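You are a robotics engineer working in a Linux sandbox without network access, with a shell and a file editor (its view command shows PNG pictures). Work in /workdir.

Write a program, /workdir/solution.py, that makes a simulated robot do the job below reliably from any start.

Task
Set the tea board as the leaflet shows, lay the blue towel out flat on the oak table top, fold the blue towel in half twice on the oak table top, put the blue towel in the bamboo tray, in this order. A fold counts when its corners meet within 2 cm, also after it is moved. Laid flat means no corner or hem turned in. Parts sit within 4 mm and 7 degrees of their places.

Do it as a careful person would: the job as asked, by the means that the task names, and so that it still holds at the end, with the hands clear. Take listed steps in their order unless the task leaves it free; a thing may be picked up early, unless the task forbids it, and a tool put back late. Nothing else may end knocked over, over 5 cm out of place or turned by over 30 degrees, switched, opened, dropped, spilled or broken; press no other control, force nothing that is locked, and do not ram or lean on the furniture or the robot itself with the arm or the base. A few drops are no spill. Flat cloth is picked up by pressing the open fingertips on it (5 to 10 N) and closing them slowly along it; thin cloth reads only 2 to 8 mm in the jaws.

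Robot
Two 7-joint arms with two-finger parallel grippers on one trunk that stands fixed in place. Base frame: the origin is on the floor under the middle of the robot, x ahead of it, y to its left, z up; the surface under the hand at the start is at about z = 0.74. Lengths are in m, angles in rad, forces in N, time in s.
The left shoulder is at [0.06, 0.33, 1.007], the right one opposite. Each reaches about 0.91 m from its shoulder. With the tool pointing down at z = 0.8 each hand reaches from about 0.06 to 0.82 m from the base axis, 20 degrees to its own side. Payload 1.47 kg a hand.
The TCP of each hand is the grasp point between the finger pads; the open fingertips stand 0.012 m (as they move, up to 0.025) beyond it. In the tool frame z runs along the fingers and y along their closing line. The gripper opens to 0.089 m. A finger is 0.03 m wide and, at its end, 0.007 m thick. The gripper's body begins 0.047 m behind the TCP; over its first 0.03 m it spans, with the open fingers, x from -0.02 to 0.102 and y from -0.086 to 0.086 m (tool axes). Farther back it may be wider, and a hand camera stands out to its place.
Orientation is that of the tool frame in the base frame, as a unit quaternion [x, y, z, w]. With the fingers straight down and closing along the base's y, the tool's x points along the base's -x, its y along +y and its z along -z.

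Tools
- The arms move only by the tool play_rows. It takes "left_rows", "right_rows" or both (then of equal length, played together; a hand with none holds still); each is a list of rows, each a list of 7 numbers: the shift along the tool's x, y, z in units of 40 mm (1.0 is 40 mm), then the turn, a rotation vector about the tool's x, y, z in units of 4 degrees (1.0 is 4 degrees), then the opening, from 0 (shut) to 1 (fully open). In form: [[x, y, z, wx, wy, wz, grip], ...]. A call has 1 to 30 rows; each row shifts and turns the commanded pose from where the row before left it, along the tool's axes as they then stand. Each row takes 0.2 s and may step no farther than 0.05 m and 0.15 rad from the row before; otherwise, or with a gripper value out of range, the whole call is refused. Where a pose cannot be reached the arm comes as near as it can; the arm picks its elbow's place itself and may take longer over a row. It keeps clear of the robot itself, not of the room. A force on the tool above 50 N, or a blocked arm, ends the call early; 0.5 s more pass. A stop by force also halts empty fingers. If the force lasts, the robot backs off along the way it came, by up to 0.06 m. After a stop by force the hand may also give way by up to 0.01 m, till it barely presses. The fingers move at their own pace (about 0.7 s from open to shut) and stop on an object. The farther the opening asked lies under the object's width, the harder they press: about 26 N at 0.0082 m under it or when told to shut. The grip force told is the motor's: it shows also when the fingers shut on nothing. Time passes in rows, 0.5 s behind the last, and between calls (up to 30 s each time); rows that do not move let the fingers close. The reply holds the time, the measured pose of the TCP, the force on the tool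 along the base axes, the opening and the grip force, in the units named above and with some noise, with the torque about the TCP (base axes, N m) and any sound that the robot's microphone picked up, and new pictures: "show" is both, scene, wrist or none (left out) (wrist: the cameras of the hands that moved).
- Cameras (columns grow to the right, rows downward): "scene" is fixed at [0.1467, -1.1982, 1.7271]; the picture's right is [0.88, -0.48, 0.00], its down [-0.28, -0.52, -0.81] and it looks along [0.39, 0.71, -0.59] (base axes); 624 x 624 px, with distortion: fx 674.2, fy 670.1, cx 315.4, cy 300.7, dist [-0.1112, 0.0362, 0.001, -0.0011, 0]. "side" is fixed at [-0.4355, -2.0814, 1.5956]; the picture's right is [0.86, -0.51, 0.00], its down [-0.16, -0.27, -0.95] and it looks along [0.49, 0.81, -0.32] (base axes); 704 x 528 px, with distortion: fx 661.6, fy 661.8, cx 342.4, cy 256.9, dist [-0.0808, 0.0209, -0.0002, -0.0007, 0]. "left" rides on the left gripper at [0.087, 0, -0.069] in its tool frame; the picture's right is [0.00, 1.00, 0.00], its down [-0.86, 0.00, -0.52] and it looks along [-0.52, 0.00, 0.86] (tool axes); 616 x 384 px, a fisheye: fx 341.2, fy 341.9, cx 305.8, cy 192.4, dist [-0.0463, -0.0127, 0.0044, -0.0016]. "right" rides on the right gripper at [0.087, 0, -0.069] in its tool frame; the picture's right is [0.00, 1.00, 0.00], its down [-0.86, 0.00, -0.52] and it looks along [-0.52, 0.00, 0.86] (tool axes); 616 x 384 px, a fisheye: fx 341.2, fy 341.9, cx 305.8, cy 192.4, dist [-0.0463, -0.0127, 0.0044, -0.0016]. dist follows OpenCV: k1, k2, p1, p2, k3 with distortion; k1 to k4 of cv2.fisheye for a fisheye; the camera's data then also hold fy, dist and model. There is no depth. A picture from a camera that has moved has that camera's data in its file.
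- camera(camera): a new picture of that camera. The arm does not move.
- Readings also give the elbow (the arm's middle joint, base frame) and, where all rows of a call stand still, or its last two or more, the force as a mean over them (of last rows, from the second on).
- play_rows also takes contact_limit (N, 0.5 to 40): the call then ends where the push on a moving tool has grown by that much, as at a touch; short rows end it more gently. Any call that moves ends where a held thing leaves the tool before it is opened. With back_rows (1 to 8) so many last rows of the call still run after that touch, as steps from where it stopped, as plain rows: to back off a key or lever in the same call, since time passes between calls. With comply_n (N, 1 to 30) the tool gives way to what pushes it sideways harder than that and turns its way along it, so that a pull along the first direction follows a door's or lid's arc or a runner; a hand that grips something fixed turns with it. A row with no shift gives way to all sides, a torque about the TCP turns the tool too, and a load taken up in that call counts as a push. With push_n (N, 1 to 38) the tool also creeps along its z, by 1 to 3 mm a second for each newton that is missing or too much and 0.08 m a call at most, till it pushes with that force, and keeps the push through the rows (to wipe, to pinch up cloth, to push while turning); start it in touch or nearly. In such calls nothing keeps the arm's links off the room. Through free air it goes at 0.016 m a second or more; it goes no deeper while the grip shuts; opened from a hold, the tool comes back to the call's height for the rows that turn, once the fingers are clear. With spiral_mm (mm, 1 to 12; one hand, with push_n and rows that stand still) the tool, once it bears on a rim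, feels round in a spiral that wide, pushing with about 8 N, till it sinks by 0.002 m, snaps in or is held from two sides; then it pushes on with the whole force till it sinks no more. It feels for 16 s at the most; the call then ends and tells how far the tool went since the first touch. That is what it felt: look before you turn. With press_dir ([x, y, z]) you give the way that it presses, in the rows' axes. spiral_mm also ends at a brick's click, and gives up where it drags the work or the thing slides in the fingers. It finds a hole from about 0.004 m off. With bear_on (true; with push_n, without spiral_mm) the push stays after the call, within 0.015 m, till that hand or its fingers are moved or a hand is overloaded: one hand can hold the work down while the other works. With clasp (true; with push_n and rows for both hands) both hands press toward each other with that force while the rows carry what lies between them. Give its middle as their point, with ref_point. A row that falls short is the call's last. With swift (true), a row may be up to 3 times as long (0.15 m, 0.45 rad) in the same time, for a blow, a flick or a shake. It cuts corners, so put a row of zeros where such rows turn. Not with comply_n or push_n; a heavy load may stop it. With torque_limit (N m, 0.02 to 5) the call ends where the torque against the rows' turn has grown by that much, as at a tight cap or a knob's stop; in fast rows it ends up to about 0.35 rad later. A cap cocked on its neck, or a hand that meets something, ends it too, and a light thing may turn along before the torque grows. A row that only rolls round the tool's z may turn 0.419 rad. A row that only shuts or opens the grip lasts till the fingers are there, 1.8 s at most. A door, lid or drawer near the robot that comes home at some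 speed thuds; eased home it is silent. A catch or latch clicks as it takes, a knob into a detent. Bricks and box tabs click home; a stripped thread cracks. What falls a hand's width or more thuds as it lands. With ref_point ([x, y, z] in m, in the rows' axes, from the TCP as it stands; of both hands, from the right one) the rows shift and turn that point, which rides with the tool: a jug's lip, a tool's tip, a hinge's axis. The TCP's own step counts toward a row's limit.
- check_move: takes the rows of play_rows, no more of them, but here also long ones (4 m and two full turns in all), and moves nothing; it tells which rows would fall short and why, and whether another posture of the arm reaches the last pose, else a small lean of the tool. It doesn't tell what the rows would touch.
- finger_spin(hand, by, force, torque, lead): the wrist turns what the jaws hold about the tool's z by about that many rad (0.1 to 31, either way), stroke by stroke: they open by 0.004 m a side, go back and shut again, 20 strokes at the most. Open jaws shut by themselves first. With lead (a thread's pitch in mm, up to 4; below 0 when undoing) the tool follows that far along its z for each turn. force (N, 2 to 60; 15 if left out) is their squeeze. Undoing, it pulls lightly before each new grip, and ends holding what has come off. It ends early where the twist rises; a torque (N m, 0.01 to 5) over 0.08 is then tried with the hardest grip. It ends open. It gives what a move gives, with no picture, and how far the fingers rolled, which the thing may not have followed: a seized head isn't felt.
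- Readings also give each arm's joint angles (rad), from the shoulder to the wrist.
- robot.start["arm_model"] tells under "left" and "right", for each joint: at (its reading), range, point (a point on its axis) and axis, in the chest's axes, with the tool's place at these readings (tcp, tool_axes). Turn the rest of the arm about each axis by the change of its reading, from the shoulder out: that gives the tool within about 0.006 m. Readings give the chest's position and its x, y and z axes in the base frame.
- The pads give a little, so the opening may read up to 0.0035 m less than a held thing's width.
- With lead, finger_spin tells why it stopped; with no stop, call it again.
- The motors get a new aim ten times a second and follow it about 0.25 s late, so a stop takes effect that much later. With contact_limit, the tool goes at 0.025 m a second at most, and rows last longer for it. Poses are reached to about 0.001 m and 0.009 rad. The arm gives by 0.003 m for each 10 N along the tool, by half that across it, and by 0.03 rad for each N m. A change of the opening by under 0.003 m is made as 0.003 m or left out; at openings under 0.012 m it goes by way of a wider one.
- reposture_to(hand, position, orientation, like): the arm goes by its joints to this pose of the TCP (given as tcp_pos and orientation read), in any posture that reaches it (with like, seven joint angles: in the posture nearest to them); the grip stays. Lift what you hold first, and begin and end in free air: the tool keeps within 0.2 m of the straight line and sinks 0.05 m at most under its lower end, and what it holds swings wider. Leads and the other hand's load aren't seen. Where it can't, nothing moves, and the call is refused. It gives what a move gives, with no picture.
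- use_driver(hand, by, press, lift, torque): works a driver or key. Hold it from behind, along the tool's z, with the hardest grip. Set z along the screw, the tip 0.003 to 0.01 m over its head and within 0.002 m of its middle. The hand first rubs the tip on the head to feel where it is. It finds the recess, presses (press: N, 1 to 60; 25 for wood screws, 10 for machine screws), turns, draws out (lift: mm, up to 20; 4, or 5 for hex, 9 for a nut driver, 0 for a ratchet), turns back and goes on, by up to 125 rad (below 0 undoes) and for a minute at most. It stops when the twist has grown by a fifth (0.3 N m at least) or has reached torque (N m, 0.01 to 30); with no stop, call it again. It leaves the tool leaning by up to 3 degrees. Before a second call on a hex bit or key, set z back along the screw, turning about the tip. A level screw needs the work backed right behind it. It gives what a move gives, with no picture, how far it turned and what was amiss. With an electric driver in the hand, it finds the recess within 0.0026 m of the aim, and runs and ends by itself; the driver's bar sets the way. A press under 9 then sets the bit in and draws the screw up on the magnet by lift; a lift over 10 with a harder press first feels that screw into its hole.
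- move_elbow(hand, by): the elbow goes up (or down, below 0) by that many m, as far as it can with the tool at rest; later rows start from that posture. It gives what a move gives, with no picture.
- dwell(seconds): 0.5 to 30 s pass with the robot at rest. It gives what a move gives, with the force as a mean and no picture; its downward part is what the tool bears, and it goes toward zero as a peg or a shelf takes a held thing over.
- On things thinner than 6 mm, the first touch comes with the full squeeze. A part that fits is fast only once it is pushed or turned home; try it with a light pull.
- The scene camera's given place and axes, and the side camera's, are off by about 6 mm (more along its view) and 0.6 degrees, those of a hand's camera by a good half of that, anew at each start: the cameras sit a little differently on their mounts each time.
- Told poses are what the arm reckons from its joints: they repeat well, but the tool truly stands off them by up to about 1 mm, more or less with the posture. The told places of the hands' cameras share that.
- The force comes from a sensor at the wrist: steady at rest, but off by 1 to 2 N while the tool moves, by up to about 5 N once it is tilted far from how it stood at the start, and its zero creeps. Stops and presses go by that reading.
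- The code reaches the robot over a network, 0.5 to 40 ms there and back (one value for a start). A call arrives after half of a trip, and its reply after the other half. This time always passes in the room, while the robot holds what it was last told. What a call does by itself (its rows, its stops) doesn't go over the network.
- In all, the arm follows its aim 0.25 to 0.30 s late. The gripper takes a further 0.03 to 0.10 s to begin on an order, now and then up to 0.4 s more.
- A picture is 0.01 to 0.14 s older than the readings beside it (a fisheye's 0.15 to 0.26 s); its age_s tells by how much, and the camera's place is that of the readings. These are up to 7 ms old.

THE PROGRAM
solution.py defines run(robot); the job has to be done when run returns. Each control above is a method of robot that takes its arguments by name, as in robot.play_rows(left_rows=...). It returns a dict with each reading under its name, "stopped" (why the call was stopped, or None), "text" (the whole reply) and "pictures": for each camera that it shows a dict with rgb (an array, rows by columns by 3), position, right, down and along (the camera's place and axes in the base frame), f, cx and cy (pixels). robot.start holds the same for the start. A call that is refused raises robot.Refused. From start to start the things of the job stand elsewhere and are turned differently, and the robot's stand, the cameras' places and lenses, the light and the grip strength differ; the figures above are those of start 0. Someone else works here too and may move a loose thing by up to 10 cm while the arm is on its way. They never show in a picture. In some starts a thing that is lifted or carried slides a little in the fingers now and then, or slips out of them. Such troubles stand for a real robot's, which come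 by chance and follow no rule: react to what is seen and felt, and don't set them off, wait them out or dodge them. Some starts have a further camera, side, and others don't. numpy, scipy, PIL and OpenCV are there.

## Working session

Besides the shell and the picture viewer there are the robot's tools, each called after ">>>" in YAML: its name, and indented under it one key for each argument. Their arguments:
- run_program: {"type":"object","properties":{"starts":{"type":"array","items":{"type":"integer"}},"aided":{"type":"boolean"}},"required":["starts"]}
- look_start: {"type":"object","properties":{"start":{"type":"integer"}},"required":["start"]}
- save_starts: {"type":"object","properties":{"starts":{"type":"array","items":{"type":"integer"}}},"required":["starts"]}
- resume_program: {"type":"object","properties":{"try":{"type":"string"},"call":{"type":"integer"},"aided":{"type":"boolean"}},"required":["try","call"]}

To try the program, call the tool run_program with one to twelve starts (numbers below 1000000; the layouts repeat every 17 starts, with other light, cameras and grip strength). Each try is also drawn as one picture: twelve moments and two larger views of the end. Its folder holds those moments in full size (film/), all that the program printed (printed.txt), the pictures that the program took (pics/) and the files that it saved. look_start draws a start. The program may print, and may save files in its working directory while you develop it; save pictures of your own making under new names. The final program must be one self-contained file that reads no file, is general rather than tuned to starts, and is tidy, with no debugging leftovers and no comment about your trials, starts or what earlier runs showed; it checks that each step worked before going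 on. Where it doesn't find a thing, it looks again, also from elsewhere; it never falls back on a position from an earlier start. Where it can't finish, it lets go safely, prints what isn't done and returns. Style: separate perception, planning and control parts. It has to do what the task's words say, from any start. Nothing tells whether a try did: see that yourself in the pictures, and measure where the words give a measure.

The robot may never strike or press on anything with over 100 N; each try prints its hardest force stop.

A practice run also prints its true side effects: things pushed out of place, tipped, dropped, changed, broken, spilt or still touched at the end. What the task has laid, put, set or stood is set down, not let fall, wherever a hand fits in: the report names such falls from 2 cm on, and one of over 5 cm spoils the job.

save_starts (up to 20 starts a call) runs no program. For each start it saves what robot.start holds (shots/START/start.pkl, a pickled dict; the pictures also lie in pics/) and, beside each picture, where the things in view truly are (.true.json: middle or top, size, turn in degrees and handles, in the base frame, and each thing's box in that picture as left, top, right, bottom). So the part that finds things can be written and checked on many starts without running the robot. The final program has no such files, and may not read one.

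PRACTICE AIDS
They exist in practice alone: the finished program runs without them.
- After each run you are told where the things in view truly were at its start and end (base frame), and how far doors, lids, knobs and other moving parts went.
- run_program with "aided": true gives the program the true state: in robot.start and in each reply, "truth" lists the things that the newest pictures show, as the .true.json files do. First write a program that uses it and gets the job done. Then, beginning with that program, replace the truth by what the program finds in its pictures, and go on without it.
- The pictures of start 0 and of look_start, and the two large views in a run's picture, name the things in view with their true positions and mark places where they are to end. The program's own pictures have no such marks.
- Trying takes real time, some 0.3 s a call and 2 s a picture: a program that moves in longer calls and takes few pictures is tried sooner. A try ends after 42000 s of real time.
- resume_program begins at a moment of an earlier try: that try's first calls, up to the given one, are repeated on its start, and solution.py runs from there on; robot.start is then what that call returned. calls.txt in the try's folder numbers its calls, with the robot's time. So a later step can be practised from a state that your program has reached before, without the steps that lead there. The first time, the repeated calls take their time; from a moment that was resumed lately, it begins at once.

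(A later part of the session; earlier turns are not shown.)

```bash
cd /workdir; cat parts/80_towel.py
```

```text
# ---------------------------------------------------------------- the job: the towel

class Towel:
    """Spreads the towel, folds it twice and lays it in the tray. The right hand does the looking."""

    LOOKOUTS = ((0.42, 0.16), (0.4, -0.2), (0.3, 0.2), (0.55, 0.1), (0.45, -0.45))
    PATIENCE = 70           # how often the towel is taken up before it is folded as it lies
    STROKES = 6             # at most, after each lay

    def __init__(self, station, tea):
        self.station, self.arms, self.tea, self.z = station, station.arms, tea, station.z
        self.hands = ClothHands(station)
        self.cloth = self.tray = self.around = None
        self.place = tea.towel[:, :2].mean(0) if len(tea.towel) else np.array(self.LOOKOUTS[0])
        self.barred = []            # hands and the places that they have failed to get to
        self.folder = "left"        # the hand that makes the second fold
        self.fold = 0.0             # the way that the last fold faces
        self.open_side = 0.0        # and the way that the towel's own corners lie in the folded towel
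        self.curled = None          # the way that the hem faces that was held last
        self.takes = self.misses = 0

    def run(self):
        steps = {"The first fold": self.fold_once, "The second fold": self.fold_again, "Putting it in the tray": self.stow}
        self.look()
        while True:
            self.spread()
            print("The towel lies flat.")
            failed = next((name for name, step in steps.items() if not step()), None)
            if failed is None:
                return
            print(f"{failed} did not come out right.")
            if self.takes >= self.PATIENCE:
                raise Unfinished("the towel is not folded in the tray")
            self.loosen()

    def leeway(self, least):
        """What the checks let pass; it doubles over the last third of the patience."""
        return least * np.interp(self.takes / self.PATIENCE, (0.67, 1.0), (1.0, 2.0))

    # -- looking

    def view_of(self, place):
        """A picture from high over a place, with the left hand out of it."""
        out = place - SHOULDER["right"][:2]
        slope = 1.6 * max(0.0, norm(out) - 0.72)
        pose = looking_at(at(place - 0.07 * unit(out), self.z), 0.45, angle_of(out) - math.pi, 0.6 + slope)
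        aside = np.array([0.36, np.clip(place[1] + 0.36, 0.45, 0.65), self.z + 0.28])
        self.station.travel({"right": pose, "left": Pose(aside, allowed_yaw("left", aside, self.arms.pose("left").yaw))},
                            {"right": MAX_OPENING}, rest=2, ceiling=0.15)
        view = self.station.view("right")
        self.station.table.add(view, self.z)
        return view

    def find_tray(self):
        for place in ([] if self.tray is None else [self.tray.middle]) + [np.array(place) for place in self.LOOKOUTS]:
            found = find_tray(self.view_of(place), self.z)
            if found:
                self.tray = found
                return
        raise Unfinished("the tray was not found")

    def look(self, height=0.0):
        """Finds the towel, whose edges are at some height; the tray and the free room are brought up to date as well."""
        lookouts = iter(self.LOOKOUTS)
        for _ in range(len(self.LOOKOUTS) + 3):
            view = self.view_of(self.place)
            cloth = Cloth(view, self.z + height, self.place)
            moved, self.place = norm(cloth.middle - self.place), cloth.middle
            if cloth.whole or (cloth.found and moved < 0.02):
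                break
            if not cloth.found:
                self.place = np.array(next(lookouts, self.LOOKOUTS[0]))
        if not cloth.found:
            raise Unfinished("the towel was not found")
        fit = self.tray and fit_tray(view, self.tray, self.z)
        if not fit or fit.quality < 0.6 or norm(fit.middle - self.tray.middle) > 0.008:
            self.tray = find_tray(view, self.z) or self.tray
        if self.tray is None:
            self.find_tray()
        self.station.table.add_under(cloth.grid[cloth.mask][::5])
        self.tea.towel = np.zeros((0, 3))
        self.cloth = cloth
        self.around = Surroundings(self.station.table, self.tea.board, self.tray, self.tea.clutter(), self.z, self.barred)

    def still_there(self, hand, point):
        """Whether a hand, over a point, sees the towel where it was. Only the right camera's seat is known well."""
        radius, leeway = (0.14, 0.008) if self.cloth.frame and self.cloth.area > 0.4 * SIDE ** 2 else (0.06, 0.018)
        moved = self.cloth.moved(self.station.view(hand), point, radius, self.z)
        return moved < max(leeway, 0.014 * (hand == "left")) + 0.003 * self.misses

    # -- handling

    def take(self, grasp):
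        """Pinches the towel; if that fails, looks at it again."""
        self.takes += 1
        if not self.hands.approach(grasp):
            self.barred += [(hand, hold.point) for hand, hold in grasp.holds.items()]
        elif self.still_there(max(grasp.holds), grasp.holds[max(grasp.holds)].point):
            if self.hands.pinch(grasp):
                self.misses, self.barred = 0, []
                return True
            self.hands.let_go()
        self.misses += 1
        self.look()
        return False

    def hang_and_lay(self, grasp, lay, speed):
        """Lays the held towel down, still holding it. True if it went as planned."""
        hands = self.hands
        if not hands.hang(lay, grasp.turn, speed):
            return False
        if len(hands.hands) == 2:
            hands.stretch(SIDE - 0.02)
        return hands.holding() == hands.hands and hands.lay_down(lay, speed)

    def put_down(self, grasp, lay):
        """Lets go of the towel, after bringing it down on the table if it is not there yet.
        A hand that is left alone with it lays it down by itself, or puts it back if it has only begun to lift it."""
        hands, place = self.hands, lay.middle
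        if len(hands.holding()) == 1 < len(hands.hands):
            hand, = hands.hands = hands.holding()
            self.station.travel({OTHER[hand]: self.station.home(OTHER[hand], hands.ASIDE)})
            if hands.middle()[2] > self.z + 0.2:
                lay = plan_tip_lay(self.around, hand) or lay
                hands.lay_down(lay, 0.2)
                place = lay.middle
            elif norm(hands.middle()[:2] - grasp.holds[hand].point) < 0.08:
                place = grasp.holds[hand].point
        hands.set_down(place)
        self.place = lay.middle
        hands.let_go(lay.way)

    def lay_anew(self, *planners):
        """Hangs the towel up and lays it down as the first planner that finds a way says."""
        depth = 0.036 + 0.012 * (self.misses % 3)
        plan = next(filter(None, (planner(self.cloth, self.around, self.hands.yaws(), depth) for planner in planners)), None)
        if plan is None:
            raise Unfinished("the towel lies where it cannot be taken")
        grasp, lay = plan
        if not self.take(grasp):
            return False
        self.place, self.curled = lay.middle, lay.way
        self.open_side = lay.way + math.pi * (self.cloth.is_doubled() or len(grasp.holds) == 1)
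        if not (self.hang_and_lay(grasp, lay, speed=0.2) and self.hands.tip_over(lay.way)):
            self.put_down(grasp, lay)
        self.look()
        return True

    def smooth(self, leeway, done):
        """Makes one stroke, as that may shift the towel; False if there is none left to make.
        A stroke is only repeated where it has helped."""
        cloth, hands = self.cloth, self.hands
        if not cloth.is_open(0.026) or len(done) >= self.STROKES or self.around.inland_at(cloth.outline).min() <= 0:
            return False
        strokes = [(hands.smooth, stroke) for stroke in corner_strokes(cloth.frame, leeway)]
        if self.curled is not None and [make for make, _ in done].count(hands.smooth_hem) < 2:
            strokes[:0] = [(hands.smooth_hem, stroke) for stroke in hem_strokes(cloth, self.curled, leeway)
                           if self.around.inland_at(stroke.point) > 0.04]
        for make, stroke in strokes:
            fresh = all(make != other or norm(stroke.point - cloth.middle - place) > 0.03 for other, place in done)
            grasp = fresh and plan_stroke(stroke, self.around, hands.yaws())
            if grasp and hands.approach(grasp, shut=True):
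                make(grasp)
                self.look()
                helped = self.cloth.frame and self.cloth.frame.gaps.max() < cloth.frame.gaps.max() - 0.005
                done.append((None if helped else make, stroke.point - cloth.middle))
                return True
        return False

    def corners_meet(self):
        """Pats the folded towel down toward its corners, and feels whether it is as thick there as farther in."""
        hand, other = self.folder, OTHER[self.folder]
        poses = plan_pats(self.cloth, self.open_side, hand, self.around, self.arms.pose(hand).yaw, (0.055, 0.024, 0.01))
        over = poses and {hand: poses[0].shifted(0.05 * UP), other: self.station.home(other, self.hands.ASIDE)}
        if not (poses and self.station.travel(over, {hand: 0.0}, rest=1, ceiling=0.15)):
            return True
        within, _, corner = [self.hands.pat(hand, pose) for pose in poses]
        self.hands.lift_off()
        return within - corner < self.leeway(0.0004)

    # -- the steps

    def spread(self):
        """Lays the towel anew until it lies open, then smooths it. Where that gets no further, it is
        drawn over the table's edge, turned over, which shows what is tucked under, or hung from one tip."""
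        best, stalled, same_face, strokes = 0.0, 0, 0, []
        while not self.cloth.is_flat(self.leeway(0.0075)):
            if self.smooth(self.leeway(0.0075), strokes):
                continue
            if self.takes >= self.PATIENCE:
                raise Unfinished("the towel did not come flat")
            share, frame = self.cloth.area / SIDE ** 2, self.cloth.frame
            if not self.misses:
                stalled = 0 if share > best + 0.045 else stalled + 1
                best, same_face = max(best, share), same_face + (share > 0.8)
            turn_over = same_face >= (3 if frame and frame.gaps.max() > 0.022 else 5)
            unfold = partial(plan_unfold, self.open_side)
            planners = [partial(plan_peel, self.open_side), partial(plan_two_hand_spread, turn_over=turn_over), plan_one_hand_spread, unfold]
            if share > 0.9 and frame and not turn_over and (same_face >= 2 or frame.gaps.max() > 0.011):
                planners.insert(0, plan_combing)
            if stalled >= np.interp(share, (0.7, 0.9), (2, 9)) or self.misses >= 3:
                planners.insert(0, plan_one_hand_spread if share > 0.55 or self.takes % 2 else unfold)
                best, stalled, same_face = 0.0, 0, 0
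            if self.lay_anew(*planners):
                strokes, same_face = [], 0 if turn_over else same_face

    def loosen(self):
        """Undoes a fold that is not good enough, or moves an open towel that could not be folded where it lay."""
        unfold = partial(plan_unfold, self.open_side)
        for _ in range(3):
            first = plan_two_hand_spread if self.cloth.area > 0.7 * SIDE ** 2 else partial(plan_peel, self.open_side)
            if self.lay_anew(first, unfold, plan_one_hand_spread):
                return

    def fold_once(self):
        for _ in range(3):
            plan = self.cloth.is_flat(self.leeway(0.0075) + 0.001) and plan_first_fold(self.cloth, self.around, self.hands.yaws())
            if plan and self.take(plan[0]):
                grasp, lay = plan
                done = self.hang_and_lay(grasp, lay, speed=0.11)
                self.put_down(grasp, lay)
                self.folder, self.fold, self.open_side = lay.rim_hand(), lay.way, lay.way + math.pi
                self.look(0.002)
                return done
        return False

    def fold_again(self):
        hands, hand = self.hands, self.folder
        for _ in range(3):
            flip = self.is_folded(SIDE, SIDE / 2, 0.014) and plan_second_fold(self.cloth, hand, self.around)
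            if not flip:
                return False
            if self.come_to_scoop(hand, flip):
                if hands.scoop(hand, flip):
                    done = hands.turn_over(flip)
                    hands.set_down(flip.places((SIDE / 4 - flip.far, 0.0))[0, :2])
                    self.place = self.cloth.middle - SIDE / 4 * heading(flip.way)
                    hands.let_go(flip.way + math.pi)
                    self.fold, self.open_side = flip.way, angle_of(-heading(flip.way) - heading(self.fold))
                    self.look(0.006)
                    return done and self.is_folded(SIDE / 2, SIDE / 2, 0.012) and self.corners_meet()
                if hands.holding():
                    hands.carry([hands.middle() + at(0.018 * heading(flip.way), 0.0)], leans=[self.arms.pose(hand).lean], speed=0.05)
                hands.let_go(flip.way)
            self.look(0.002)
        return False

    def come_to_scoop(self, hand, flip):
        """Brings a hand over the tray. True if the towel is still where it was then."""
        over, other = flip.scoop_poses(self.z)[0], OTHER[hand]
        return (self.station.travel({hand: over}, {hand: flip.OPENING}, rest=1, ceiling=0.15)
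                and self.cloth.moved(self.station.view("right"), flip.foot, 0.1, self.z) < 0.006
                and self.station.travel({other: self.station.home(other, self.hands.ASIDE)}))

    def stow(self):
        hands, hand = self.hands, self.folder
        for _ in range(3):
            stowing = self.is_folded(SIDE / 2, SIDE / 2, 0.014) and plan_stowing(self.cloth, hand, self.fold, self.around)
            if not stowing:
                return False
            over = {hand: stowing.pose(stowing.OPENING, self.z).shifted(0.06 * UP), OTHER[hand]: self.station.home(OTHER[hand], hands.ASIDE)}
            if self.station.travel(over, {hand: stowing.OPENING}, rest=1, ceiling=0.15) and self.still_there(hand, stowing.nose):
                if hands.nip(hand, stowing):
                    done = hands.draw(stowing)
                    hands.let_go(stowing.wall.way, 0.012)
                    self.place, self.open_side = self.tray.middle, self.open_side + stowing.turn()
                    self.look(TRAY_FLOOR + 0.006)
                    inside = done and self.tray.beyond(self.cloth.outline).max() < 0
                    return inside and self.is_folded(SIDE / 2, SIDE / 2, 0.009) and self.corners_meet()
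                hands.let_go(stowing.way)
            self.look(0.006)
        return False

    def is_folded(self, length, width, leeway):
        return self.cloth.misfit(length, width) < self.leeway(leeway)
```

```bash
cd /workdir; cat parts/75_cloth_hands.py
```

```text
# ---------------------------------------------------------------- control: hands on the towel

class ClothHands:
    """Pinches the towel with one hand or two, moves it by the fingertips and lets go of it."""

    EMPTY = 0.0007          # jaws that close to less than this hold nothing
    ONE_LAYER, TWO_LAYERS, FOUR_LAYERS = 0.0013, 0.0022, 0.003          # the least that they read
    ON_EDGE = 0.006         # and the least when cloth stands crosswise between them
    FIRM = 14.0             # the squeeze of jaws that have come to their end
    ASIDE = 0.22            # how far outward a hand waits that has nothing to do

    def __init__(self, station):
        self.station, self.arms, self.z = station, station.arms, station.z
        self.hands = []

    def tips(self, hand):
        pose = self.arms.pose(hand)
        return pose.p + TIP * pose.axes[:, 2]

    def middle(self):
        return np.mean([self.tips(hand) for hand in self.hands], axis=0)

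    def yaws(self):
        return {hand: self.arms.pose(hand).yaw for hand in SHOULDER}

    def holding(self):
        return [hand for hand in self.hands if self.arms.opening(hand) > self.EMPTY]

    def approach(self, grasp, shut=False):
        """Brings the hands over their holds; a hand that has none gets out of the way."""
        poses = {hand: hold.pose(grasp.yaws[hand], self.z).shifted(0.07 * UP) for hand, hold in grasp.holds.items()}
        openings = {hand: 0.0 if shut else hold.opening for hand, hold in grasp.holds.items()}
        if len(poses) == 1:
            other = OTHER[next(iter(poses))]
            return self.station.travel({**poses, other: self.station.home(other, self.ASIDE)}, openings, rest=1, ceiling=0.15)
        across = poses["left"].p - poses["right"].p
        more = unit(across) * max(0.0, 0.26 - norm(across)) / 2 + 0.055 * UP
        wide = {"left": poses["left"].shifted(more), "right": poses["right"].shifted(more * [-1, -1, 1])}
        return self.station.travel(wide, openings, ceiling=0.15) and \
            self.arms.move({hand: [within_reach(hand, pose)] for hand, pose in poses.items()}, speed=0.15, rest=1)

    def touch_down(self, poses):
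        """Lowers the hands to poses in which the fingertips would be on the table; False if something is in the way."""
        self.hands = list(poses)
        if not self.arms.move({hand: [pose.shifted(0.028 * UP)] for hand, pose in poses.items()}, speed=0.12):
            return False
        self.arms.move({hand: [pose.shifted(0.004 * UP)] for hand, pose in poses.items()}, speed=0.025, contact_limit=8)
        return all(self.arms.pose(hand).p[2] < pose.p[2] + 0.018 for hand, pose in poses.items())

    def pinch(self, grasp):
        """Presses the open fingertips down and shuts them slowly; True if every hand has what it should."""
        if not self.touch_down({hand: hold.pose(grasp.yaws[hand], self.z) for hand, hold in grasp.holds.items()}):
            return False
        hold = max(grasp.holds.values(), key=lambda hold: hold.opening)
        self.arms.jaws(dict.fromkeys(self.hands, 0.0), rows=round(hold.opening / 0.0068), before=6, after=1, push_n=7)
        for rise in (0.0055, 0.002, 0.0):           # fingers that drag on the table may not shut until they are eased
            if min(map(self.arms.squeeze, self.hands)) < self.FIRM:
                self.arms.move({hand: [self.arms.pose(hand).shifted(rise * UP)] for hand in self.hands}, speed=0.03, rest=2)
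        return all(self.ONE_LAYER < self.arms.opening(hand) < hold.thickest and self.tips(hand)[2] < self.z + 0.018
                   for hand in self.hands)

    def scoop(self, hand, flip):
        """Slips the lower finger under the end that rests on a wall, and shuts the upper one on it."""
        self.hands = [hand]
        poses = flip.scoop_poses(self.z)
        if not (self.arms.go(hand, poses[1], speed=0.08) and self.arms.go(hand, *poses[2:], speed=0.025, contact_limit=6)):
            return False
        for again in (False, True):
            if self.arms.glide(hand, *flip.bite(self.z, again)) and self.arms.opening(hand) < self.ON_EDGE:
                return self.arms.opening(hand) > self.TWO_LAYERS
        return False

    def nip(self, hand, stowing):
        """Feels for the table with the lower finger, and slides that under the nose while the jaws shut."""
        self.hands = [hand]
        first = stowing.pose(stowing.OPENING, self.z)
        if not self.arms.go(hand, first.shifted(0.008 * UP), speed=0.08):
            return False
        self.arms.go(hand, first.shifted(-0.003 * UP), speed=0.01, contact_limit=2.5)
        z = self.z + np.clip(self.arms.pose(hand).p[2] - first.p[2], -0.002, 0.0015) + 0.0006
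        openings = [*np.linspace(stowing.OPENING, 0.0, 10), 0.0, 0.0]
        return (self.arms.glide(hand, [stowing.pose(opening, z) for opening in openings], openings)
                and self.FOUR_LAYERS < self.arms.opening(hand) < self.ON_EDGE)

    def smooth(self, grasp):
        """Presses the shut fingertips on the cloth and opens them, which draws out a crease."""
        (hand, hold), = grasp.holds.items()
        if self.touch_down({hand: replace(hold, opening=0.0).pose(grasp.yaws[hand], self.z)}):
            self.arms.jaws({hand: hold.opening}, rows=round(hold.opening / 0.008), before=3, after=1, push_n=5)
        self.lift_off()

    def pat(self, hand, pose):
        """Presses the shut fingertips on the folded towel; returns the height at which they come to rest."""
        self.hands, over = [hand], pose.shifted(0.03 * UP)
        self.arms.go(hand, self.arms.pose(hand).at_height(over.p[2]), over, pose.shifted(0.005 * UP), speed=0.08)
        self.arms.jaws({hand: 0.0}, rows=9, push_n=5)
        return self.tips(hand)[2]

    def carry(self, way, turns=None, leans=None, slack=0.0, speed=0.2, lowest=lambda hand: 0.0, **options):
        """Takes the point between the fingertips along a way; turns and leans, if given, are the
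        hands' at each stop. True if it got there with the cloth in all hands."""
        paths, way = {}, np.array(way)
        for hand in self.hands:
            offset, yaw = (self.tips(hand) - self.middle())[:2], self.arms.pose(hand).yaw
            places = at(way, way[:, 2].clip(self.z + lowest(hand)))
            paths[hand] = [fingertips_at(hand, place + at(turned(offset - slack / 2 * unit(offset), turn), 0.0), yaw + turn, lean)
                           for place, turn, lean in zip(places, turns or [0.0] * len(way), leans or [(0, 0)] * len(way))]
        return self.arms.move(paths, speed=speed, **options) and self.holding() == self.hands

    def stretch(self, most):
        """Draws the hands apart until the cloth is taut."""
        apart = norm(self.tips("left") - self.tips("right"))
        if apart < most - 0.004:
            self.carry([self.middle()], slack=apart - most, speed=0.014, contact_limit=2.5)

    def hang(self, lay, turn, speed):
        """Lifts the cloth and turns it on the way to the start of the lay."""
        start, first = self.middle(), lay.track()[0] + self.z * UP
        high = at(lay.middle if lay.length > 0.75 * SIDE else start, first[2])
        rise = [start + 0.04 * UP, at((2 * start + high) / 3, self.z + 0.62 * (high[2] - self.z)), high]
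        shares = (0.25, 0.5, 0.75, 1.0)
        return self.carry(rise + [high + share * (first - high) for share in shares],
                          [0, 0, 0] + [share * turn for share in shares], [(0, 0)] * 3 + [share * lay.leans()[0] for share in shares],
                          slack=0.003, speed=speed, rest=2)

    def lay_down(self, lay, speed):
        return self.carry(lay.track() + self.z * UP, leans=lay.leans(), slack=0.004, speed=speed, lowest=lay.lowest, rest=1)

    def tip_over(self, way):
        """Lets go of an edge that was dragged along a way, and flattens it where it was held."""
        if not self.carry([at(self.middle()[:2] + 0.005 * heading(way), self.z + 0.006)], speed=0.03):
            return False
        poses = {hand: self.arms.pose(hand).shifted((self.z - self.tips(hand)[2]) * UP) for hand in self.hands}
        self.arms.jaws(dict.fromkeys(self.hands, 0.03), rows=2)
        self.across(poses, way, (0.0, 0.028), (0.018, 0.028), speed=0.1)
        self.across(poses, way, (0.018, 0.028), openings=dict.fromkeys(self.hands, 0.0), rest=1)
        if self.holding():
            return False
        self.flatten(poses, way)
        return True

    def smooth_hem(self, grasp):
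        (hand, hold), = grasp.holds.items()
        poses, self.hands = {hand: fingertips_at(hand, at(hold.point, self.z), grasp.yaws[hand])}, [hand]
        self.across(poses, hold.way + math.pi, (0.018, 0.028), speed=0.1)
        self.flatten(poses, hold.way + math.pi)

    def flatten(self, poses, way):
        """An edge that was pinched stands curled, and would be tucked under if pressed as it is.
        So the shut fingertips tip it inward first, and then draw it flat along a way."""
        self.across(poses, way, (0.017, 0.021), (-0.01, 0.006), speed=0.035, rest=1)
        self.arms.jaws(dict.fromkeys(self.hands, 0.0), rows=4, before=3, push_n=4,
                       shifts={hand: 0.022 * closing_line(pose, way) for hand, pose in poses.items()})
        self.lift_off()

    def across(self, poses, way, *stops, **options):
        """Moves the hands across an edge, through stops that lie out from the poses and over them."""
        self.arms.move({hand: [pose.shifted(out * closing_line(pose, way) + height * UP) for out, height in stops]
                        for hand, pose in poses.items()}, **options)

    def lift_off(self):
        self.arms.move({hand: [self.arms.pose(hand).shifted(0.06 * UP)] for hand in self.hands}, speed=0.1)

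    def turn_over(self, flip):
        return self.arms.go(self.hands[0], *flip.arc(self.z), speed=0.1, rest=1) and self.holding() == self.hands

    def draw(self, stowing):
        return self.arms.go(self.hands[0], *stowing.poses(self.z), speed=0.08, rest=1) and self.holding() == self.hands

    def set_down(self, place):
        """Brings held cloth down on the table as it comes, as near to a place as the arms allow."""
        for share in (1.0, 0.5, 0.0):
            here = self.middle()
            over = here + share * (at(place, min(here[2], self.z + 0.22)) - here)
            if here[2] > self.z + 0.035 and self.holding():
                self.hands = self.holding()
                self.carry([over, at(over, self.z + 0.025)], speed=0.12)

    def let_go(self, way=None, back=0.03):
        """Opens the jaws and lifts them, drawing them some way back off the cloth."""
        away = np.zeros(2) if way is None else back * heading(way)
        self.arms.jaws(dict.fromkeys(self.hands, 0.05 if way is None else 0.01 + 0.6 * back), rows=2)
        poses = {hand: self.arms.pose(hand) for hand in self.hands}
        self.arms.move({hand: [fingertips_at(hand, self.tips(hand) + by, pose.yaw, pose.lean)
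                               for by in (at(away, 0.02), at(1.15 * away, 0.07))]
                        for hand, pose in poses.items()}, speed=0.1)
        self.hands = []
```

```bash
cd /workdir; cat parts/44_cloth_plan.py
```

```text
# ---------------------------------------------------------------- planning: handling the towel

TIP = finger_reach(0.0)
NEAREST = 0.22              # that a hand on the table should come to its shoulder


@dataclass
class Hold:
    """Where the open fingertips land: to either side of a point, along a way. With a tilt the
    hand leans, so that the finger behind bears too when it lands beside the cloth.
    thickest is the most that the jaws read when they have what is meant."""
    point: np.ndarray
    way: float
    opening: float
    tilt: float = 0.0
    thickest: float = MAX_OPENING

    def pose(self, yaw, z):
        pose = Pose(at(self.point, z), yaw, self.tilt * heading(self.way))
        return pose.shifted(-finger_reach(self.opening) * pose.axes[:, 2])


def edge_hold(point, inward, depth):
    """One finger lands on the table beside the outline, the other at some depth within it."""
    return Hold(point + (depth - 0.012) / 2 * heading(inward), inward, depth + 0.012, 0.03)


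@dataclass
class Lay:
    """A place for cloth of some length, and the way along which the hands drag it there."""
    length: float
    middle: np.ndarray = field(default_factory=lambda: np.zeros(2))
    way: float = 0.0
    merit: float = 0.0

    WAYS = (0.0, math.pi)   # about which two hands can lay it
    HELD = 0.028            # of the length, in and beyond the jaws
    SLIDE = 0.075           # how far the lower hem is dragged
    ONWARD = 0.024          # how far the hands go on along the table afterward
    DESCENT = ((0.0, 0.028), (0.028, 0.0), (0.078, -0.012), (0.133, -0.032))    # way made, and the lower hem's height

    def track(self):
        """The way of the fingertips, or of the point between them, with heights over the table.
        It sinks slowly while the lower hem touches down, so that this trails and isn't tucked under."""
        free, last = self.length - self.HELD, self.length / 2 - self.HELD
        stops = [(last - free - self.SLIDE + made, free + height) for made, height in self.DESCENT]
        return np.array([at(self.middle + ahead * heading(self.way), height)
                         for ahead, height in stops + [(last - 0.024, 0.05), (last, 0.014)]])

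    def leans(self):
        return [np.zeros(2)] * len(self.track())

    def lowest(self, hand):
        """How high over the table a hand's fingertips have to stay."""
        return 0.0

    @staticmethod
    def rate_start(around, hung):
        """The room at places that the lower hem first hangs over, and their merit. It stays over the table in case it slips."""
        return around.room_at(hung) + 0.03, -np.maximum(0.05 - around.inland_at(hung).min(1), 0)

    def across(self):
        """From the right hand to the left one."""
        side = left_of(heading(self.way))
        return side if side[1] > 0 else -side

    def ends(self, hand, hands, z):
        """Where one of the hands has its fingertips at first, and at the very last."""
        aside = self.across() * math.copysign(SIDE / 2 - 0.03, SHOULDER[hand][1]) * (len(hands) == 2)
        places = self.track()[[0, -1]]
        return at(places[:, :2] + [aside, aside + self.ONWARD * heading(self.way)], z + places[:, 2].clip(self.lowest(hand)))


@dataclass
class CombLay(Lay):
    """A lay that draws the lower hem up over the table's near edge, which turns out what is tucked under."""

    WAYS = (0.0,)
    DESCENT = ((0.0, 0.028), (0.005, -0.055), (0.09, -0.085), (0.215, -0.217))

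    @staticmethod
    def rate_start(around, hung):
        return around.room_at(hung) + 0.085, -3 * abs(around.inland_at(hung) + 0.03).max(1)

    def leans(self):
        """The fingers point back at first if the arms would be cramped otherwise."""
        nearest = min(norm((self.ends(hand, SHOULDER, 0.0)[0] - SHOULDER[hand])[:2]) for hand in SHOULDER)
        return [-share * cramped_lean(nearest) * heading(self.way) for share in (1, 1, 0.5, 0, 0, 0)]


def cramped_lean(reach):
    """How far a hand has to lean toward its shoulder, for a place so near to that."""
    return float(np.clip((NEAREST + 0.02 - reach) / 0.25, 0.0, 0.4))


@dataclass
class Grasp:
    """Holds for one hand or both, the yaws to take them at, and how far the hands turn afterward."""
    holds: dict
    yaws: dict
    turn: float
    merit: float


class Surroundings:
    """The bare table that the towel may lie on, the things that the hands must keep clear of,
    and the places that a hand has failed to get to."""

    def __init__(self, table, board, tray, clutter, z, barred):
        self.z, self.barred, self.tray = z, barred, tray
        rim, outs = tray.rim(41)
        self.clutter = np.vstack([clutter] + [at(rim + side * 0.003 * outs, z + TRAY_RIM) for side in (-1, 1)])
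        self.inland = table.inland()
        on_board = np.all(abs(turned(MAP_GRID - board.middle[:2], -board.yaw)) < BOARD_SIZE / 2, -1)
        free = table.surface() & (self.inland > 0.005) & ~on_board & (tray.beyond(MAP_GRID) > 0.003)
        self.room = (ndimage.distance_transform_edt(free) - ndimage.distance_transform_edt(~free) - 0.5) * MAP_STEP

    def room_at(self, points):
        """How far points are from anything but bare table."""
        return self.room[map_cells(points)]

    def inland_at(self, points):
        return self.inland[map_cells(points)]

    def is_barred(self, hand, hold):
        """Whether the hand has failed to get there, or might pinch the tray's wall through the cloth."""
        swept = hold.point + np.linspace(-0.5, 0.5, 9)[:, None] * hold.opening * heading(hold.way)
        swept = swept[:, None] + np.linspace(-0.015, 0.015, 5)[:, None] * left_of(heading(hold.way))
        return (abs(self.tray.beyond(swept)).min() < 0.006
                or any(hand == other and norm(hold.point - place) < 0.02 for other, place in self.barred))


def tips_pose(place, yaw, lean):
    """The pose with the shut fingertips at a place."""
    pose = Pose(place, yaw, np.asarray(lean))
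    return pose.shifted(-TIP * pose.axes[:, 2])


def lower_finger_at(place, yaw, way, lean, opening):
    """The pose of a hand that leans back against a way, with its lower fingertip's inner edge at a place."""
    pose = Pose(place, yaw, -lean * heading(way))
    across = at(-heading(way) * math.cos(lean), math.sin(lean))
    return pose.shifted(opening / 2 * across - finger_reach(opening) * pose.axes[:, 2])


def fingertips_at(hand, place, yaw, lean=(0.0, 0.0)):
    """The same, leaning outward if the arm needs that."""
    outward = unit(place[:2] - SHOULDER[hand][:2])
    for angle in np.arange(0.0, 1.2, 0.05):
        pose = tips_pose(place, yaw, lean + outward * angle)
        if arm_stretch(hand, pose) < EASY_STRETCH + 0.03 * (place[2] < 0.8):
            break
    return pose


def closing_line(pose, way):
    """The level line that a hand's fingers close along, in the sense nearer to a way."""
    line = unit(at(pose.axes[:, 1], 0.0))
    return line * np.sign(line[:2] @ heading(way))


def hand_points(pose, opening):
    """Points all over a hand, as clutter for the other one."""
    shares = np.array(list(itertools.product((0, 0.5, 1), (0, 1), (0, 0.5, 1))))
    local = np.vstack([low + shares * (high - low) for low, high in hand_boxes(opening)])
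    return pose.p + np.vstack([local, local * [1, -1, 1]]) @ pose.axes.T


def arms_apart(places):
    """How far the right arm stays to the right of the left hand, and the left arm to the left of the right one."""
    gaps = []
    for hand, side in (("right", 1), ("left", -1)):
        arm, other = places[hand] - SHOULDER[hand][:2], places[OTHER[hand]] - SHOULDER[hand][:2]
        beyond = other @ unit(arm) > norm(arm)
        gaps.append(norm(other - arm) if beyond else side * other @ left_of(unit(arm)))
    return min(gaps)


def plan_lay(around, hands, lay, width, ways):
    """The lay at its best place and along the best of the ways; or None. With no width, the cloth
    hangs from a tip."""
    half, along = lay.length / 2, np.linspace(0, 1, 7)[:, None]
    edge = np.array([[half, 0], [half, width / 2], [-half, width / 2], [-half, 0]] if width else
                    [[half, 0], [half, 0.03], [-0.3 * half, 0.11], [-half, 0.02]])
    shape = np.vstack([a + along * (b - a) for a, b in zip(edge, edge[1:])])
    shape = np.vstack([shape, shape * [1, -1], shape * [1, 0]])
    slid = shape[shape[:, 0] < -0.9 * half] - [lay.SLIDE, 0.0]
    middles = MAP_GRID[::2][around.room[::2] > 0.07]

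    def merits(way):
        room, merit = lay.rate_start(around, middles[:, None] + turned(slid, way))
        room = np.hstack([room, around.room_at(middles[:, None] + turned(shape, way))])
        merit -= (10 * np.mean(np.maximum(0.05 - room, 0) ** 2, 1) / 0.05 + 4 * np.maximum(0.008 - room.min(1), 0)
                  + 0.02 * abs(math.sin(way)) * (len(hands) == 2))
        for hand in SHOULDER:
            merit -= 0.5 * (np.linalg.norm(middles - SHOULDER[hand][:2], axis=1) - 0.62).clip(0)
        for hand in hands:
            ends = replace(lay, way=way).ends(hand, hands, 0.0)
            for place, limit in zip(ends, (0.66 - 0.5 * (lay.length - SIDE), 0.67)):
                reach = np.linalg.norm(middles + place[:2] - SHOULDER[hand][:2], axis=1)
                merit -= np.maximum(reach - limit, NEAREST - reach).clip(0) + 0.02 * reach / len(hands)
        return merit

    def hands_fit(placed):
        return all(max(hand_room(fingertips_at(hand, placed.ends(hand, hands, around.z)[1], placed.way + side),
                                 0.04, around.clutter) for side in (-math.pi / 2, math.pi / 2)) > 0.009 for hand in hands)

    table = np.array([merits(way) for way in ways])
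    ranked = zip(*np.unravel_index(np.argsort(-table, axis=None)[:3000:6], table.shape))
    return next(filter(hands_fit, (replace(lay, middle=middles[j], way=ways[i], merit=table[i, j]) for i, j in ranked)), None)


def plan_grasp(holds, around, yaws_now, turn=0.0, lay=None):
    """The best yaws for holds, such that the hands still fit when they have turned by turn and
    stand at the end of the lay. The merit is the least room; None if there is none."""
    def options(hand):
        hold, found = holds[hand], []
        for yaw in wrap(hold.way + math.pi / 2, math.pi) + math.pi * np.arange(-3, 4):
            first = hung = last = hold.pose(yaw, around.z)
            if lay:
                hung, last = (fingertips_at(hand, lay.ends(hand, holds, around.z)[k], yaw + turn, lay.leans()[k]) for k in (0, -1))
            if all(wrist_allows(hand, pose) for pose in (first, hung, last)) and not around.is_barred(hand, hold):
                room = min(3 * hand_room(first, hold.opening, around.clutter) - 0.009,
                           3 * hand_room(last, 0.03, around.clutter) - 0.009,
                           FULL_STRETCH - arm_stretch(hand, first), norm(hold.point - SHOULDER[hand][:2]) - NEAREST + 0.02)
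                found.append((first, last, room))
        return found

    best = None
    for choice in itertools.product(*map(options, holds)):
        room = min(0.03, *(room for _, _, room in choice))
        if len(choice) == 2:
            opening = max(hold.opening for hold in holds.values())
            room = min(room, *(hand_room(choice[0][k], opening, hand_points(choice[1][k], opening)) - 0.012 for k in (0, 1)))
        yaws = {hand: first.yaw for hand, (first, _, _) in zip(holds, choice)}
        merit = room - 0.0005 * sum(abs(yaws[hand] - yaws_now[hand]) for hand in holds)
        if room > 0 and (best is None or merit > best.merit):
            best = Grasp(holds, yaws, turn, merit)
    return best


# ---------------------------------------------------------------- planning: spreading the towel

def hold_at(cloth, index, depth):
    return edge_hold(cloth.outline[index], angle_of(cloth.inward[index]), depth)


def corner_holds(cloth, corner, side, depth):
    """Holds on one side of a corner (0 is the counterclockwise one), each with its worth."""
    inward = angle_of(corner.sides[side]) + (math.pi / 2, -math.pi / 2)[side]
    for inset, worth in ((0.022, 1.0), (0.036, 0.7), (0.052, 0.4)):
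        distances = np.linalg.norm(cloth.outline - corner.point - (inset + 0.4 * corner.missing) * corner.sides[side], axis=1)
        index = np.argmin(distances)
        if inset < 0.03 or (distances[index] < 0.005 and cloth.inward[index] @ heading(inward) > 0.92):
            yield edge_hold(cloth.outline[index], inward, depth), worth


def hold_pairs(cloth, depth):
    """Pairs of holds as (worth, hold, hold, whether both are at corners). Hung from the two ends
    of a hem the towel comes flat; from a corner and another place it shows that corner's neighbour."""
    def is_direct(first, last):
        way = cloth.stretch(first, last)
        return len(way) * cloth.PACE < 1.15 * norm(cloth.outline[way[0]] - cloth.outline[way[-1]]) + 0.02

    def fullness(apart):
        """A side that is shorter than the others has a hem turned in across it."""
        nearly_open = cloth.frame and cloth.area > 0.7 * SIDE ** 2
        return 0.4 if nearly_open and apart < min(cloth.frame.sides.max(), SIDE) - 0.02 else 1.0

    straight = np.exp(-(ndimage.maximum_filter1d(abs(cloth.bends(7)), 11, mode="wrap") / 0.7) ** 2)
    for a, b in itertools.permutations(cloth.corners, 2):
        apart, direct = norm(a.point - b.point), is_direct(a.index, b.index)
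        if 0.14 < apart < SIDE + 0.02:
            worth = a.chance * b.chance * (1.0 if direct else 0.55) * min(1.0, 0.2 + 3 * apart) * fullness(apart)
            for (first, x), (second, y) in itertools.product(corner_holds(cloth, a, 0, depth), corner_holds(cloth, b, 1, depth)):
                yield worth * x * y, first, second, direct and apart > SIDE - 0.04
    for corner, side in itertools.product(cloth.corners, (0, 1)):
        for index in range(0, len(cloth.outline), 6):
            ends = (corner.index, index) if side == 0 else (index, corner.index)
            way, apart = cloth.stretch(*ends), norm(cloth.outline[index] - corner.point)
            if 0.14 < apart < SIDE and len(way) < 0.55 * len(cloth.outline):
                on_hem = cloth.hem[way].mean() * cloth.hem[index] * is_direct(*ends)
                worth = (corner.chance * straight[index] * (0.08 + 0.14 * cloth.level[index] + 1.5 * apart * on_hem)
                         * min(1.0, 0.3 / (len(way) * cloth.PACE)) * fullness(apart))
                for first, x in corner_holds(cloth, corner, side, depth):
                    yield worth * x, first, hold_at(cloth, index, depth), False


def peel_pairs(cloth, open_side):
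    """Pairs of small pinches on the upper half of a doubled towel, near the long edge that faces open_side."""
    frame = cloth.frame
    edge = max(np.argsort(frame.sides)[2:], key=lambda edge: np.subtract(*frame.between(edge, 0.5)) @ heading(open_side))

    def hold(share):
        near, far = frame.between(edge, share)
        return Hold(near + 0.034 * unit(far - near), angle_of(far - near), 0.034, thickest=0.0035)
< truncated lines 298-332 >
...nue
            if (way, whole_hem) not in lays:
                lays[way, whole_hem] = plan_lay(around, list(SHOULDER), kind(SIDE if whole_hem else SIDE + 0.04), SIDE,
                                                way + np.radians(np.arange(-20, 21, 5)))
            lay = lays[way, whole_hem]
            if lay is None:
                continue
            turn = wrap(angle_of(lay.across()) - angle_of(across))
            grasp = plan_grasp({"right": right, "left": left}, around, yaws_now, turn, lay)
            merit = grasp and worth * (0.85 + 5 * grasp.merit) * (1 - 0.1 * abs(turn)) * math.exp(2 * lay.merit)
            if grasp and merit > best_worth:
                best, best_worth = (grasp, lay), merit
    return best


def plan_turn(hand, hold, facing, lay, around, yaws_now):
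    """A grasp for one hand, which then turns what faces one way into the way of the lay; or None."""
    turn = wrap(lay.way - facing)
    grasps = [plan_grasp({hand: hold}, around, yaws_now, choice, lay) for choice in (turn, turn - math.copysign(2 * math.pi, turn))]
    return max(filter(None, grasps), key=lambda grasp: grasp.merit - 0.003 * abs(grasp.turn), default=None)


def best_plan(plans):
    return max((plan for plan in plans if plan[0]), default=None,
               key=lambda plan: plan[0].merit + plan[1].merit - 0.004 * abs(plan[0].turn))


def plan_tip_lay(around, hand):
    return plan_lay(around, [hand], Lay(1.3 * SIDE), 0.0, np.radians(np.arange(0, 360, 15)))


def plan_hanging(holds, around, yaws_now, middle):
    """A grasp for one hand at the worthiest hold that it can take, and a lay; or None."""
    lays = {hand: plan_tip_lay(around, hand) for hand in SHOULDER}
    for _, hold in sorted(holds, key=lambda entry: -entry[0]):
        plan = best_plan((plan_turn(hand, hold, angle_of(hold.point - middle), lay, around, yaws_now), lay)
                         for hand, lay in lays.items() if lay)
        if plan:
            return plan
    return None


def plan_one_hand_spread(cloth, around, yaws_now, depth):
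    """Like plan_two_hand_spread, for one hand: hung from one tip, all of the cloth comes loose."""
    holds = [(worth * (0.2 + corner.chance + max(0.0, corner.sides[0] @ corner.sides[1])), hold)
             for corner in cloth.corners for side in (0, 1) for hold, worth in corner_holds(cloth, corner, side, depth)]
    holds += [(0.1 * cloth.level[index], hold_at(cloth, index, depth)) for index in range(0, len(cloth.outline), 12)]
    return plan_hanging(holds, around, yaws_now, cloth.middle)


def plan_unfold(open_side, cloth, around, yaws_now, opening):
    """The same for a towel that lies in layers, which are thought to be loose toward open_side.
    A small pinch on top of them takes only the uppermost."""
    holds = [(unit(corner.point - cloth.middle) @ heading(open_side),
              Hold(corner.point + 0.042 * unit(corner.sides.sum(0)), angle_of(side), opening))
             for corner in cloth.corners for side in corner.sides]
    holds += [(-1.0, Hold(cloth.middle + 0.01 * way, angle_of(way), opening)) for way in spokes(6)]
    return plan_hanging(holds, around, yaws_now, cloth.middle)


def corner_strokes(frame, leeway):
    """Strokes out along the diagonal at the corners that look short."""
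    inwards = [unit(frame.corners.mean(0) - corner) for corner in frame.corners]
    return [Hold(corner + max(0.048, 2 * gap + 0.004) * inward, angle_of(inward), 0.08)
            for corner, inward, gap in zip(frame.corners, inwards, frame.gaps) if gap > leeway]


def hem_strokes(cloth, way, leeway):
    """Strokes across the hem that faces a way, where that looks short; the shortest place first."""
    found = []
    for share in np.linspace(0.15, 0.85, 8):
        near, far = cloth.frame.between(cloth.frame.facing(way), share)
        line = near + np.linspace(-0.015, 0.03, 46)[:, None] * unit(far - near)
        point = line[np.argmax(cloth.at(cloth.mask * 1.0, line) > 0.5)]
        found.append((SIDE - norm(far - point) - 0.004 * abs(share - 0.5), Hold(point, angle_of(far - near), 0.05)))
    return [stroke for short, stroke in sorted(found, key=lambda entry: -entry[0]) if short > leeway]


def plan_stroke(stroke, around, yaws_now):
    grasps = [plan_grasp({hand: stroke}, around, yaws_now) for hand in SHOULDER]
    return max(filter(None, grasps), default=None,
               key=lambda grasp: grasp.merit - 0.05 * norm(stroke.point - SHOULDER[next(iter(grasp.holds))][:2]))


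# ---------------------------------------------------------------- planning: folding and stowing
# For the first fold the towel's middle line is pinched up, so that the halves hang side by side. They are
# laid down with one end on the tray's rim, where a finger gets under both layers to turn that end over.

@dataclass
class Wall:
    """A place on a side of the tray: its outer foot, and a way from there into the tray."""
    foot: np.ndarray
    way: float

    def places(self, *stops):
        """Places by how far they are past the wall and over the table."""
        return np.array([at(self.foot + past * heading(self.way), height) for past, height in stops])


def tray_walls(tray):
    return [Wall(tray.middle - (TRAY_HALF + 0.0025) * heading(way), way) for way in tray.yaw + np.arange(4) * math.pi / 2]


def wall_toward(tray, place):
    return max(tray_walls(tray), key=lambda wall: heading(wall.way) @ (tray.middle - place))


@dataclass
class FoldLay(Lay):
    """The lay of the first fold, along a wall. The fingers point back along the cloth at its end,
    and all the way if the arms would be cramped otherwise."""
    wall: Wall = None
    first_lean: float = 0.0

    OVER = 0.027            # how far the towel's end lies past the wall
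    ONWARD = 0.0
    DESCENT = ((0.0, 0.045), (0.02, 0.022), (0.055, 0.009), (0.085, 0.0), (0.12, -0.013), (0.147, -0.034))
    LEANS = (0.0, 0.0, 0.0, 0.0, 0.0, 0.12, 0.42, 0.6)

    def leans(self):
        return [-max(lean, self.first_lean) * heading(self.way) for lean in self.LEANS]

    def rim_hand(self):
        return "left" if self.across() @ heading(self.wall.way) > 0 else "right"

    def lowest(self, hand):
        return (TRAY_RIM + 0.017) * (hand == self.rim_hand())


@dataclass
class Flip(Wall):
    """The second fold. The once folded towel lies along the way, from far before the wall to over past it."""
    far: float
    over: float
    yaw: float = 0.0
    last_lean: float = 0.7

    LEAN, OPENING = 0.95, 0.06          # of the hand as it scoops
    HELD = 0.003                        # of the end, beyond the fingertips
    ARC = ((0.234, 0.065), (0.197, 0.1), (0.145, 0.115), (0.088, 0.105), (0.036, 0.07), (0.007, 0.037), (0.0, 0.019))
    LEANS = (-0.7, -0.6, -0.45, -0.2, 0.15, 0.5, 0.7)

    def finger_at(self, past, height, opening, z):
        return lower_finger_at(self.places((past, z + height))[0], self.yaw, self.way, self.LEAN, opening)

    def scoop_poses(self, z):
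        """The hand's way down into the tray and under the towel's end."""
        stops = (self.over + 0.045, 0.07), (self.over + 0.03, 0.026), (self.over + 0.028, 0.0145), (0.01, 0.0145)
        return [self.finger_at(past, height, self.OPENING, z) for past, height in stops]

    def bite(self, z, again):
        """The poses and openings of the hand as it shuts. The lower finger waits for the upper one, or the end
        would slide off it. An end that has stood on edge between them is lifted before they shut again."""
        if again:
            openings = [0.016, 0.028, 0.028, 0.028, *np.linspace(0.028, 0.0, 6), 0.0, 0.0]
            heights = np.interp(range(len(openings)), (1, 3), (0.0245, 0.032))
        else:
            openings = [*np.linspace(self.OPENING, 0.0, 11), 0.0, 0.0]
            heights = np.interp(openings, (0.0, 0.024), (0.0245, 0.0145))
        return [self.finger_at(0.0095, height, max(opening, 0.003), z) for opening, height in zip(openings, heights)], openings

    def arc(self, z):
        """The hand's way over to the far end. It turns late: the cloth, bent round the
        fingertips, is stiffer, and its corners do not droop."""
        end = self.over - self.HELD - self.far
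        places = self.places(*[(end + short, z + height) for short, height in self.ARC])
        return [tips_pose(place, self.yaw, min(lean, self.last_lean) * heading(self.way)) for place, lean in zip(places, self.LEANS)]

    def fitted(self, hand, around):
        """With the yaw and the greatest last lean that leave the hand room and the arm reach; and the least of those."""
        def room(flip):
            poses = flip.scoop_poses(around.z) + flip.arc(around.z)
            away = poses[-1].shifted(at(-0.03 * heading(self.way), 0.018))
            if not all(wrist_allows(hand, pose) for pose in poses):
                return -1.0
            return min(hand_room(away, 0.03, around.clutter), *(FULL_STRETCH - arm_stretch(hand, pose) for pose in poses))

        flips = [replace(self, yaw=yaw, last_lean=lean) for lean in (0.7, 0.6, 0.5, 0.4, 0.25)
                 for yaw in wrap(self.way + math.pi / 2, math.pi) + math.pi * np.arange(-2, 3)]
        best = max(flips, key=lambda flip: min(room(flip), 0.008) + 0.002 * flip.last_lean)
        return best, room(best)


def plan_fold_lay(around):
    """The best lay for the first fold that leads away from the robot."""
    def rated(wall, way, shift):
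        foot = wall.foot + shift * heading(way)
        lay = FoldLay(SIDE / 2, foot + (FoldLay.OVER - SIDE / 2) * heading(wall.way), way, wall=wall)
        lying = foot + turned(plane_grid((FoldLay.OVER - SIDE, -SIDE / 4), (-0.03, SIDE / 4 + 0.001), SIDE / 12), wall.way)
        first, last = np.transpose([[norm((end - SHOULDER[hand])[:2]) for end in lay.ends(hand, SHOULDER, 0.0)] for hand in SHOULDER])
        flip, room = Flip(foot, wall.way, SIDE - FoldLay.OVER, FoldLay.OVER).fitted(lay.rim_hand(), around)
        lacks = (around.room_at(lying).min() - 0.012, around.room_at(lying - lay.SLIDE * heading(way)).min() + 0.01,
                 room - 0.008, 0.7 - last.max(), 0.2 * (first.min() - 0.18))
        return replace(lay, merit=4 * np.minimum(lacks, 0).sum() + 0.04 * flip.last_lean - 0.2 * abs(shift - 0.025),
                       first_lean=cramped_lean(first.min()))

    return max((rated(wall, wall.way + side, shift) for wall in tray_walls(around.tray) for side in (-math.pi / 2, math.pi / 2)
                for shift in np.arange(-0.005, 0.046, 0.01) if math.cos(wall.way + side) > 0.6), key=lambda lay: lay.merit)


def plan_first_fold(cloth, around, yaws_now):
    """A grasp on both ends of a middle line of the flat towel, and a lay; or None."""
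    lay, plans = plan_fold_lay(around), []
    for edge in (0, 1):
        lines = [cloth.frame.between(edge, share) for share in (0.085, 0.915)]
        right, left = sorted((Hold(cloth.halfway(a, b), angle_of(b - a), 0.044, thickest=0.0045)
                              for a, b in lines), key=lambda hold: hold.point[1])
        if arms_apart({"left": left.point, "right": right.point}) > 0.13:
            turn = wrap(angle_of(lay.across()) - angle_of(left.point - right.point))
            plans.append((plan_grasp({"right": right, "left": left}, around, yaws_now, turn, lay), lay))
    return best_plan(plans)


def plan_second_fold(cloth, hand, around):
    """The flip for a once folded towel; None unless one end of it lies a little way past a wall."""
    wall = wall_toward(around.tray, cloth.middle)
    near, far = cloth.frame.between(cloth.frame.facing(wall.way), 0.5)
    near = cloth.view.slide_to(at(near, around.z + 0.004), around.z + TRAY_RIM + 0.005)[:2]
    way = angle_of(near - far)
    over = (near - wall.foot) @ heading(wall.way) / max(math.cos(way - wall.way), 0.1)
    foot = near - over * heading(way)
    if not (0.011 < over < 0.055 and norm(foot - wall.foot) < 0.07 and abs(wrap(way - wall.way)) < 0.3):
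        return None
    flip, room = Flip(foot, way, norm(foot - far), over).fitted(hand, around)
    return flip if room > 0 else None


@dataclass
class Stowing:
    """The folded towel's way into the tray. A leaning hand takes it by its nose, the second fold,
    which stands a little off the table, and draws it over a wall."""
    nose: np.ndarray
    way: float              # that the nose faces
    wall: Wall
    yaw: float

    LEAN, OPENING = 0.55, 0.04

    def pose(self, opening, z):
        """The hand as it shuts: its lower finger slides along the table and under the nose."""
        before = np.interp(opening, (0.008, self.OPENING), (-0.014, 0.012))
        tip = at(self.nose + before * heading(self.way), z + 0.007 * math.sin(self.LEAN))
        return lower_finger_at(tip, self.yaw, self.way, self.LEAN, max(opening, 0.005))

    def turn(self):
        return wrap(self.wall.way - self.way)

    def poses(self, z):
        """The hand's way with the towel."""
        end = TRAY_HALF + SIDE / 4 - 0.012
        places = self.wall.places((-0.04, 0.04), (0.02, 0.046), (end - 0.025, 0.044), (end, TRAY_FLOOR + 0.014))
        return [tips_pose(at(self.nose - 0.002 * heading(self.way), z + 0.018), self.yaw, -self.LEAN * heading(self.way))] + [
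            tips_pose(place + z * UP, self.yaw + self.turn(), -lean * heading(self.wall.way))
            for place, lean in zip(places, (0.7, 0.7, 0.6, 0.45))]


def plan_stowing(cloth, hand, fold, around):
    """The stowing of a towel whose second fold faces about that way; None if the hand cannot do it."""
    def room(stowing):
        first = stowing.pose(stowing.OPENING, around.z)
        poses = [first] + stowing.poses(around.z)
        if not all(wrist_allows(hand, pose) for pose in poses):
            return -1.0
        return min(hand_room(first, stowing.OPENING, around.clutter), *(FULL_STRETCH - arm_stretch(hand, pose) for pose in poses))

    nose, tail = cloth.frame.between(cloth.frame.facing(fold), 0.5)
    way, wall = angle_of(nose - tail), wall_toward(around.tray, cloth.middle)
    best = max((Stowing(nose, way, wall, yaw) for yaw in wrap(way + math.pi / 2, math.pi) + math.pi * np.arange(-2, 3)), key=room)
    return best if room(best) > 0 else None


def plan_pats(cloth, open_side, hand, around, yaw_now, depths):
    """Poses of the shut fingertips on the plane of the folded towel, at depths within the corner
    that faces open_side; None if the hand cannot get there."""
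    corner = max(cloth.frame.corners, key=lambda corner: corner @ heading(open_side))
    inward = unit(cloth.frame.corners.mean(0) - corner)
    for yaw in sorted(wrap(angle_of(inward) + math.pi / 2, math.pi) + math.pi * np.arange(-2, 3), key=lambda yaw: abs(yaw - yaw_now)):
        poses = [tips_pose(at(corner + depth * inward, cloth.z), yaw, (0.0, 0.0)) for depth in depths]
        if all(wrist_allows(hand, pose) and arm_stretch(hand, pose) < FULL_STRETCH and hand_room(pose, 0.0, around.clutter) > 0.002
               for pose in poses):
            return poses
    return None
```

```bash
cd /workdir; ls runs/051_start2649/pics | tail -20; cat dev/mont.py; python3 dev/mont.py 3 616 384 runs/051_start2649/pics/{236,238,240,245,249}_left.png; cat runs/051_start2649/printed.txt | tail -30 | cut -c1-400
```

```text
233_right.meta
233_right.png
236_left.json
236_left.meta
236_left.png
238_left.json
238_left.meta
238_left.png
240_left.json
240_left.meta
240_left.png
242_right.json
242_right.meta
242_right.png
245_left.json
245_left.meta
245_left.png
249_left.json
249_left.meta
249_left.png
import cv2,numpy as np,sys
def mont(paths,out,cols=3,w=616,h=384):
    ims=[]
    for p in paths:
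        i=cv2.imread(p) if isinstance(p,str) else p
        s=min(w/i.shape[1],h/i.shape[0]); i=cv2.resize(i,None,fx=s,fy=s,interpolation=cv2.INTER_CUBIC if s>1 else cv2.INTER_AREA)
        c=np.zeros((h,w,3),np.uint8); c[:i.shape[0],:i.shape[1]]=i[:h,:w]
        if isinstance(p,str): cv2.putText(c,p.split('/')[-1][:-4],(4,14),0,0.5,(0,255,255),1)
        ims.append(c)
    while len(ims)%cols: ims.append(np.zeros_like(ims[0]))
    cv2.imwrite(out,np.vstack([np.hstack(ims[i:i+cols]) for i in range(0,len(ims),cols)]))
if __name__=='__main__':
    mont(sys.argv[4:],'/tmp/a.png',int(sys.argv[1]),int(sys.argv[2]),int(sys.argv[3]))
```

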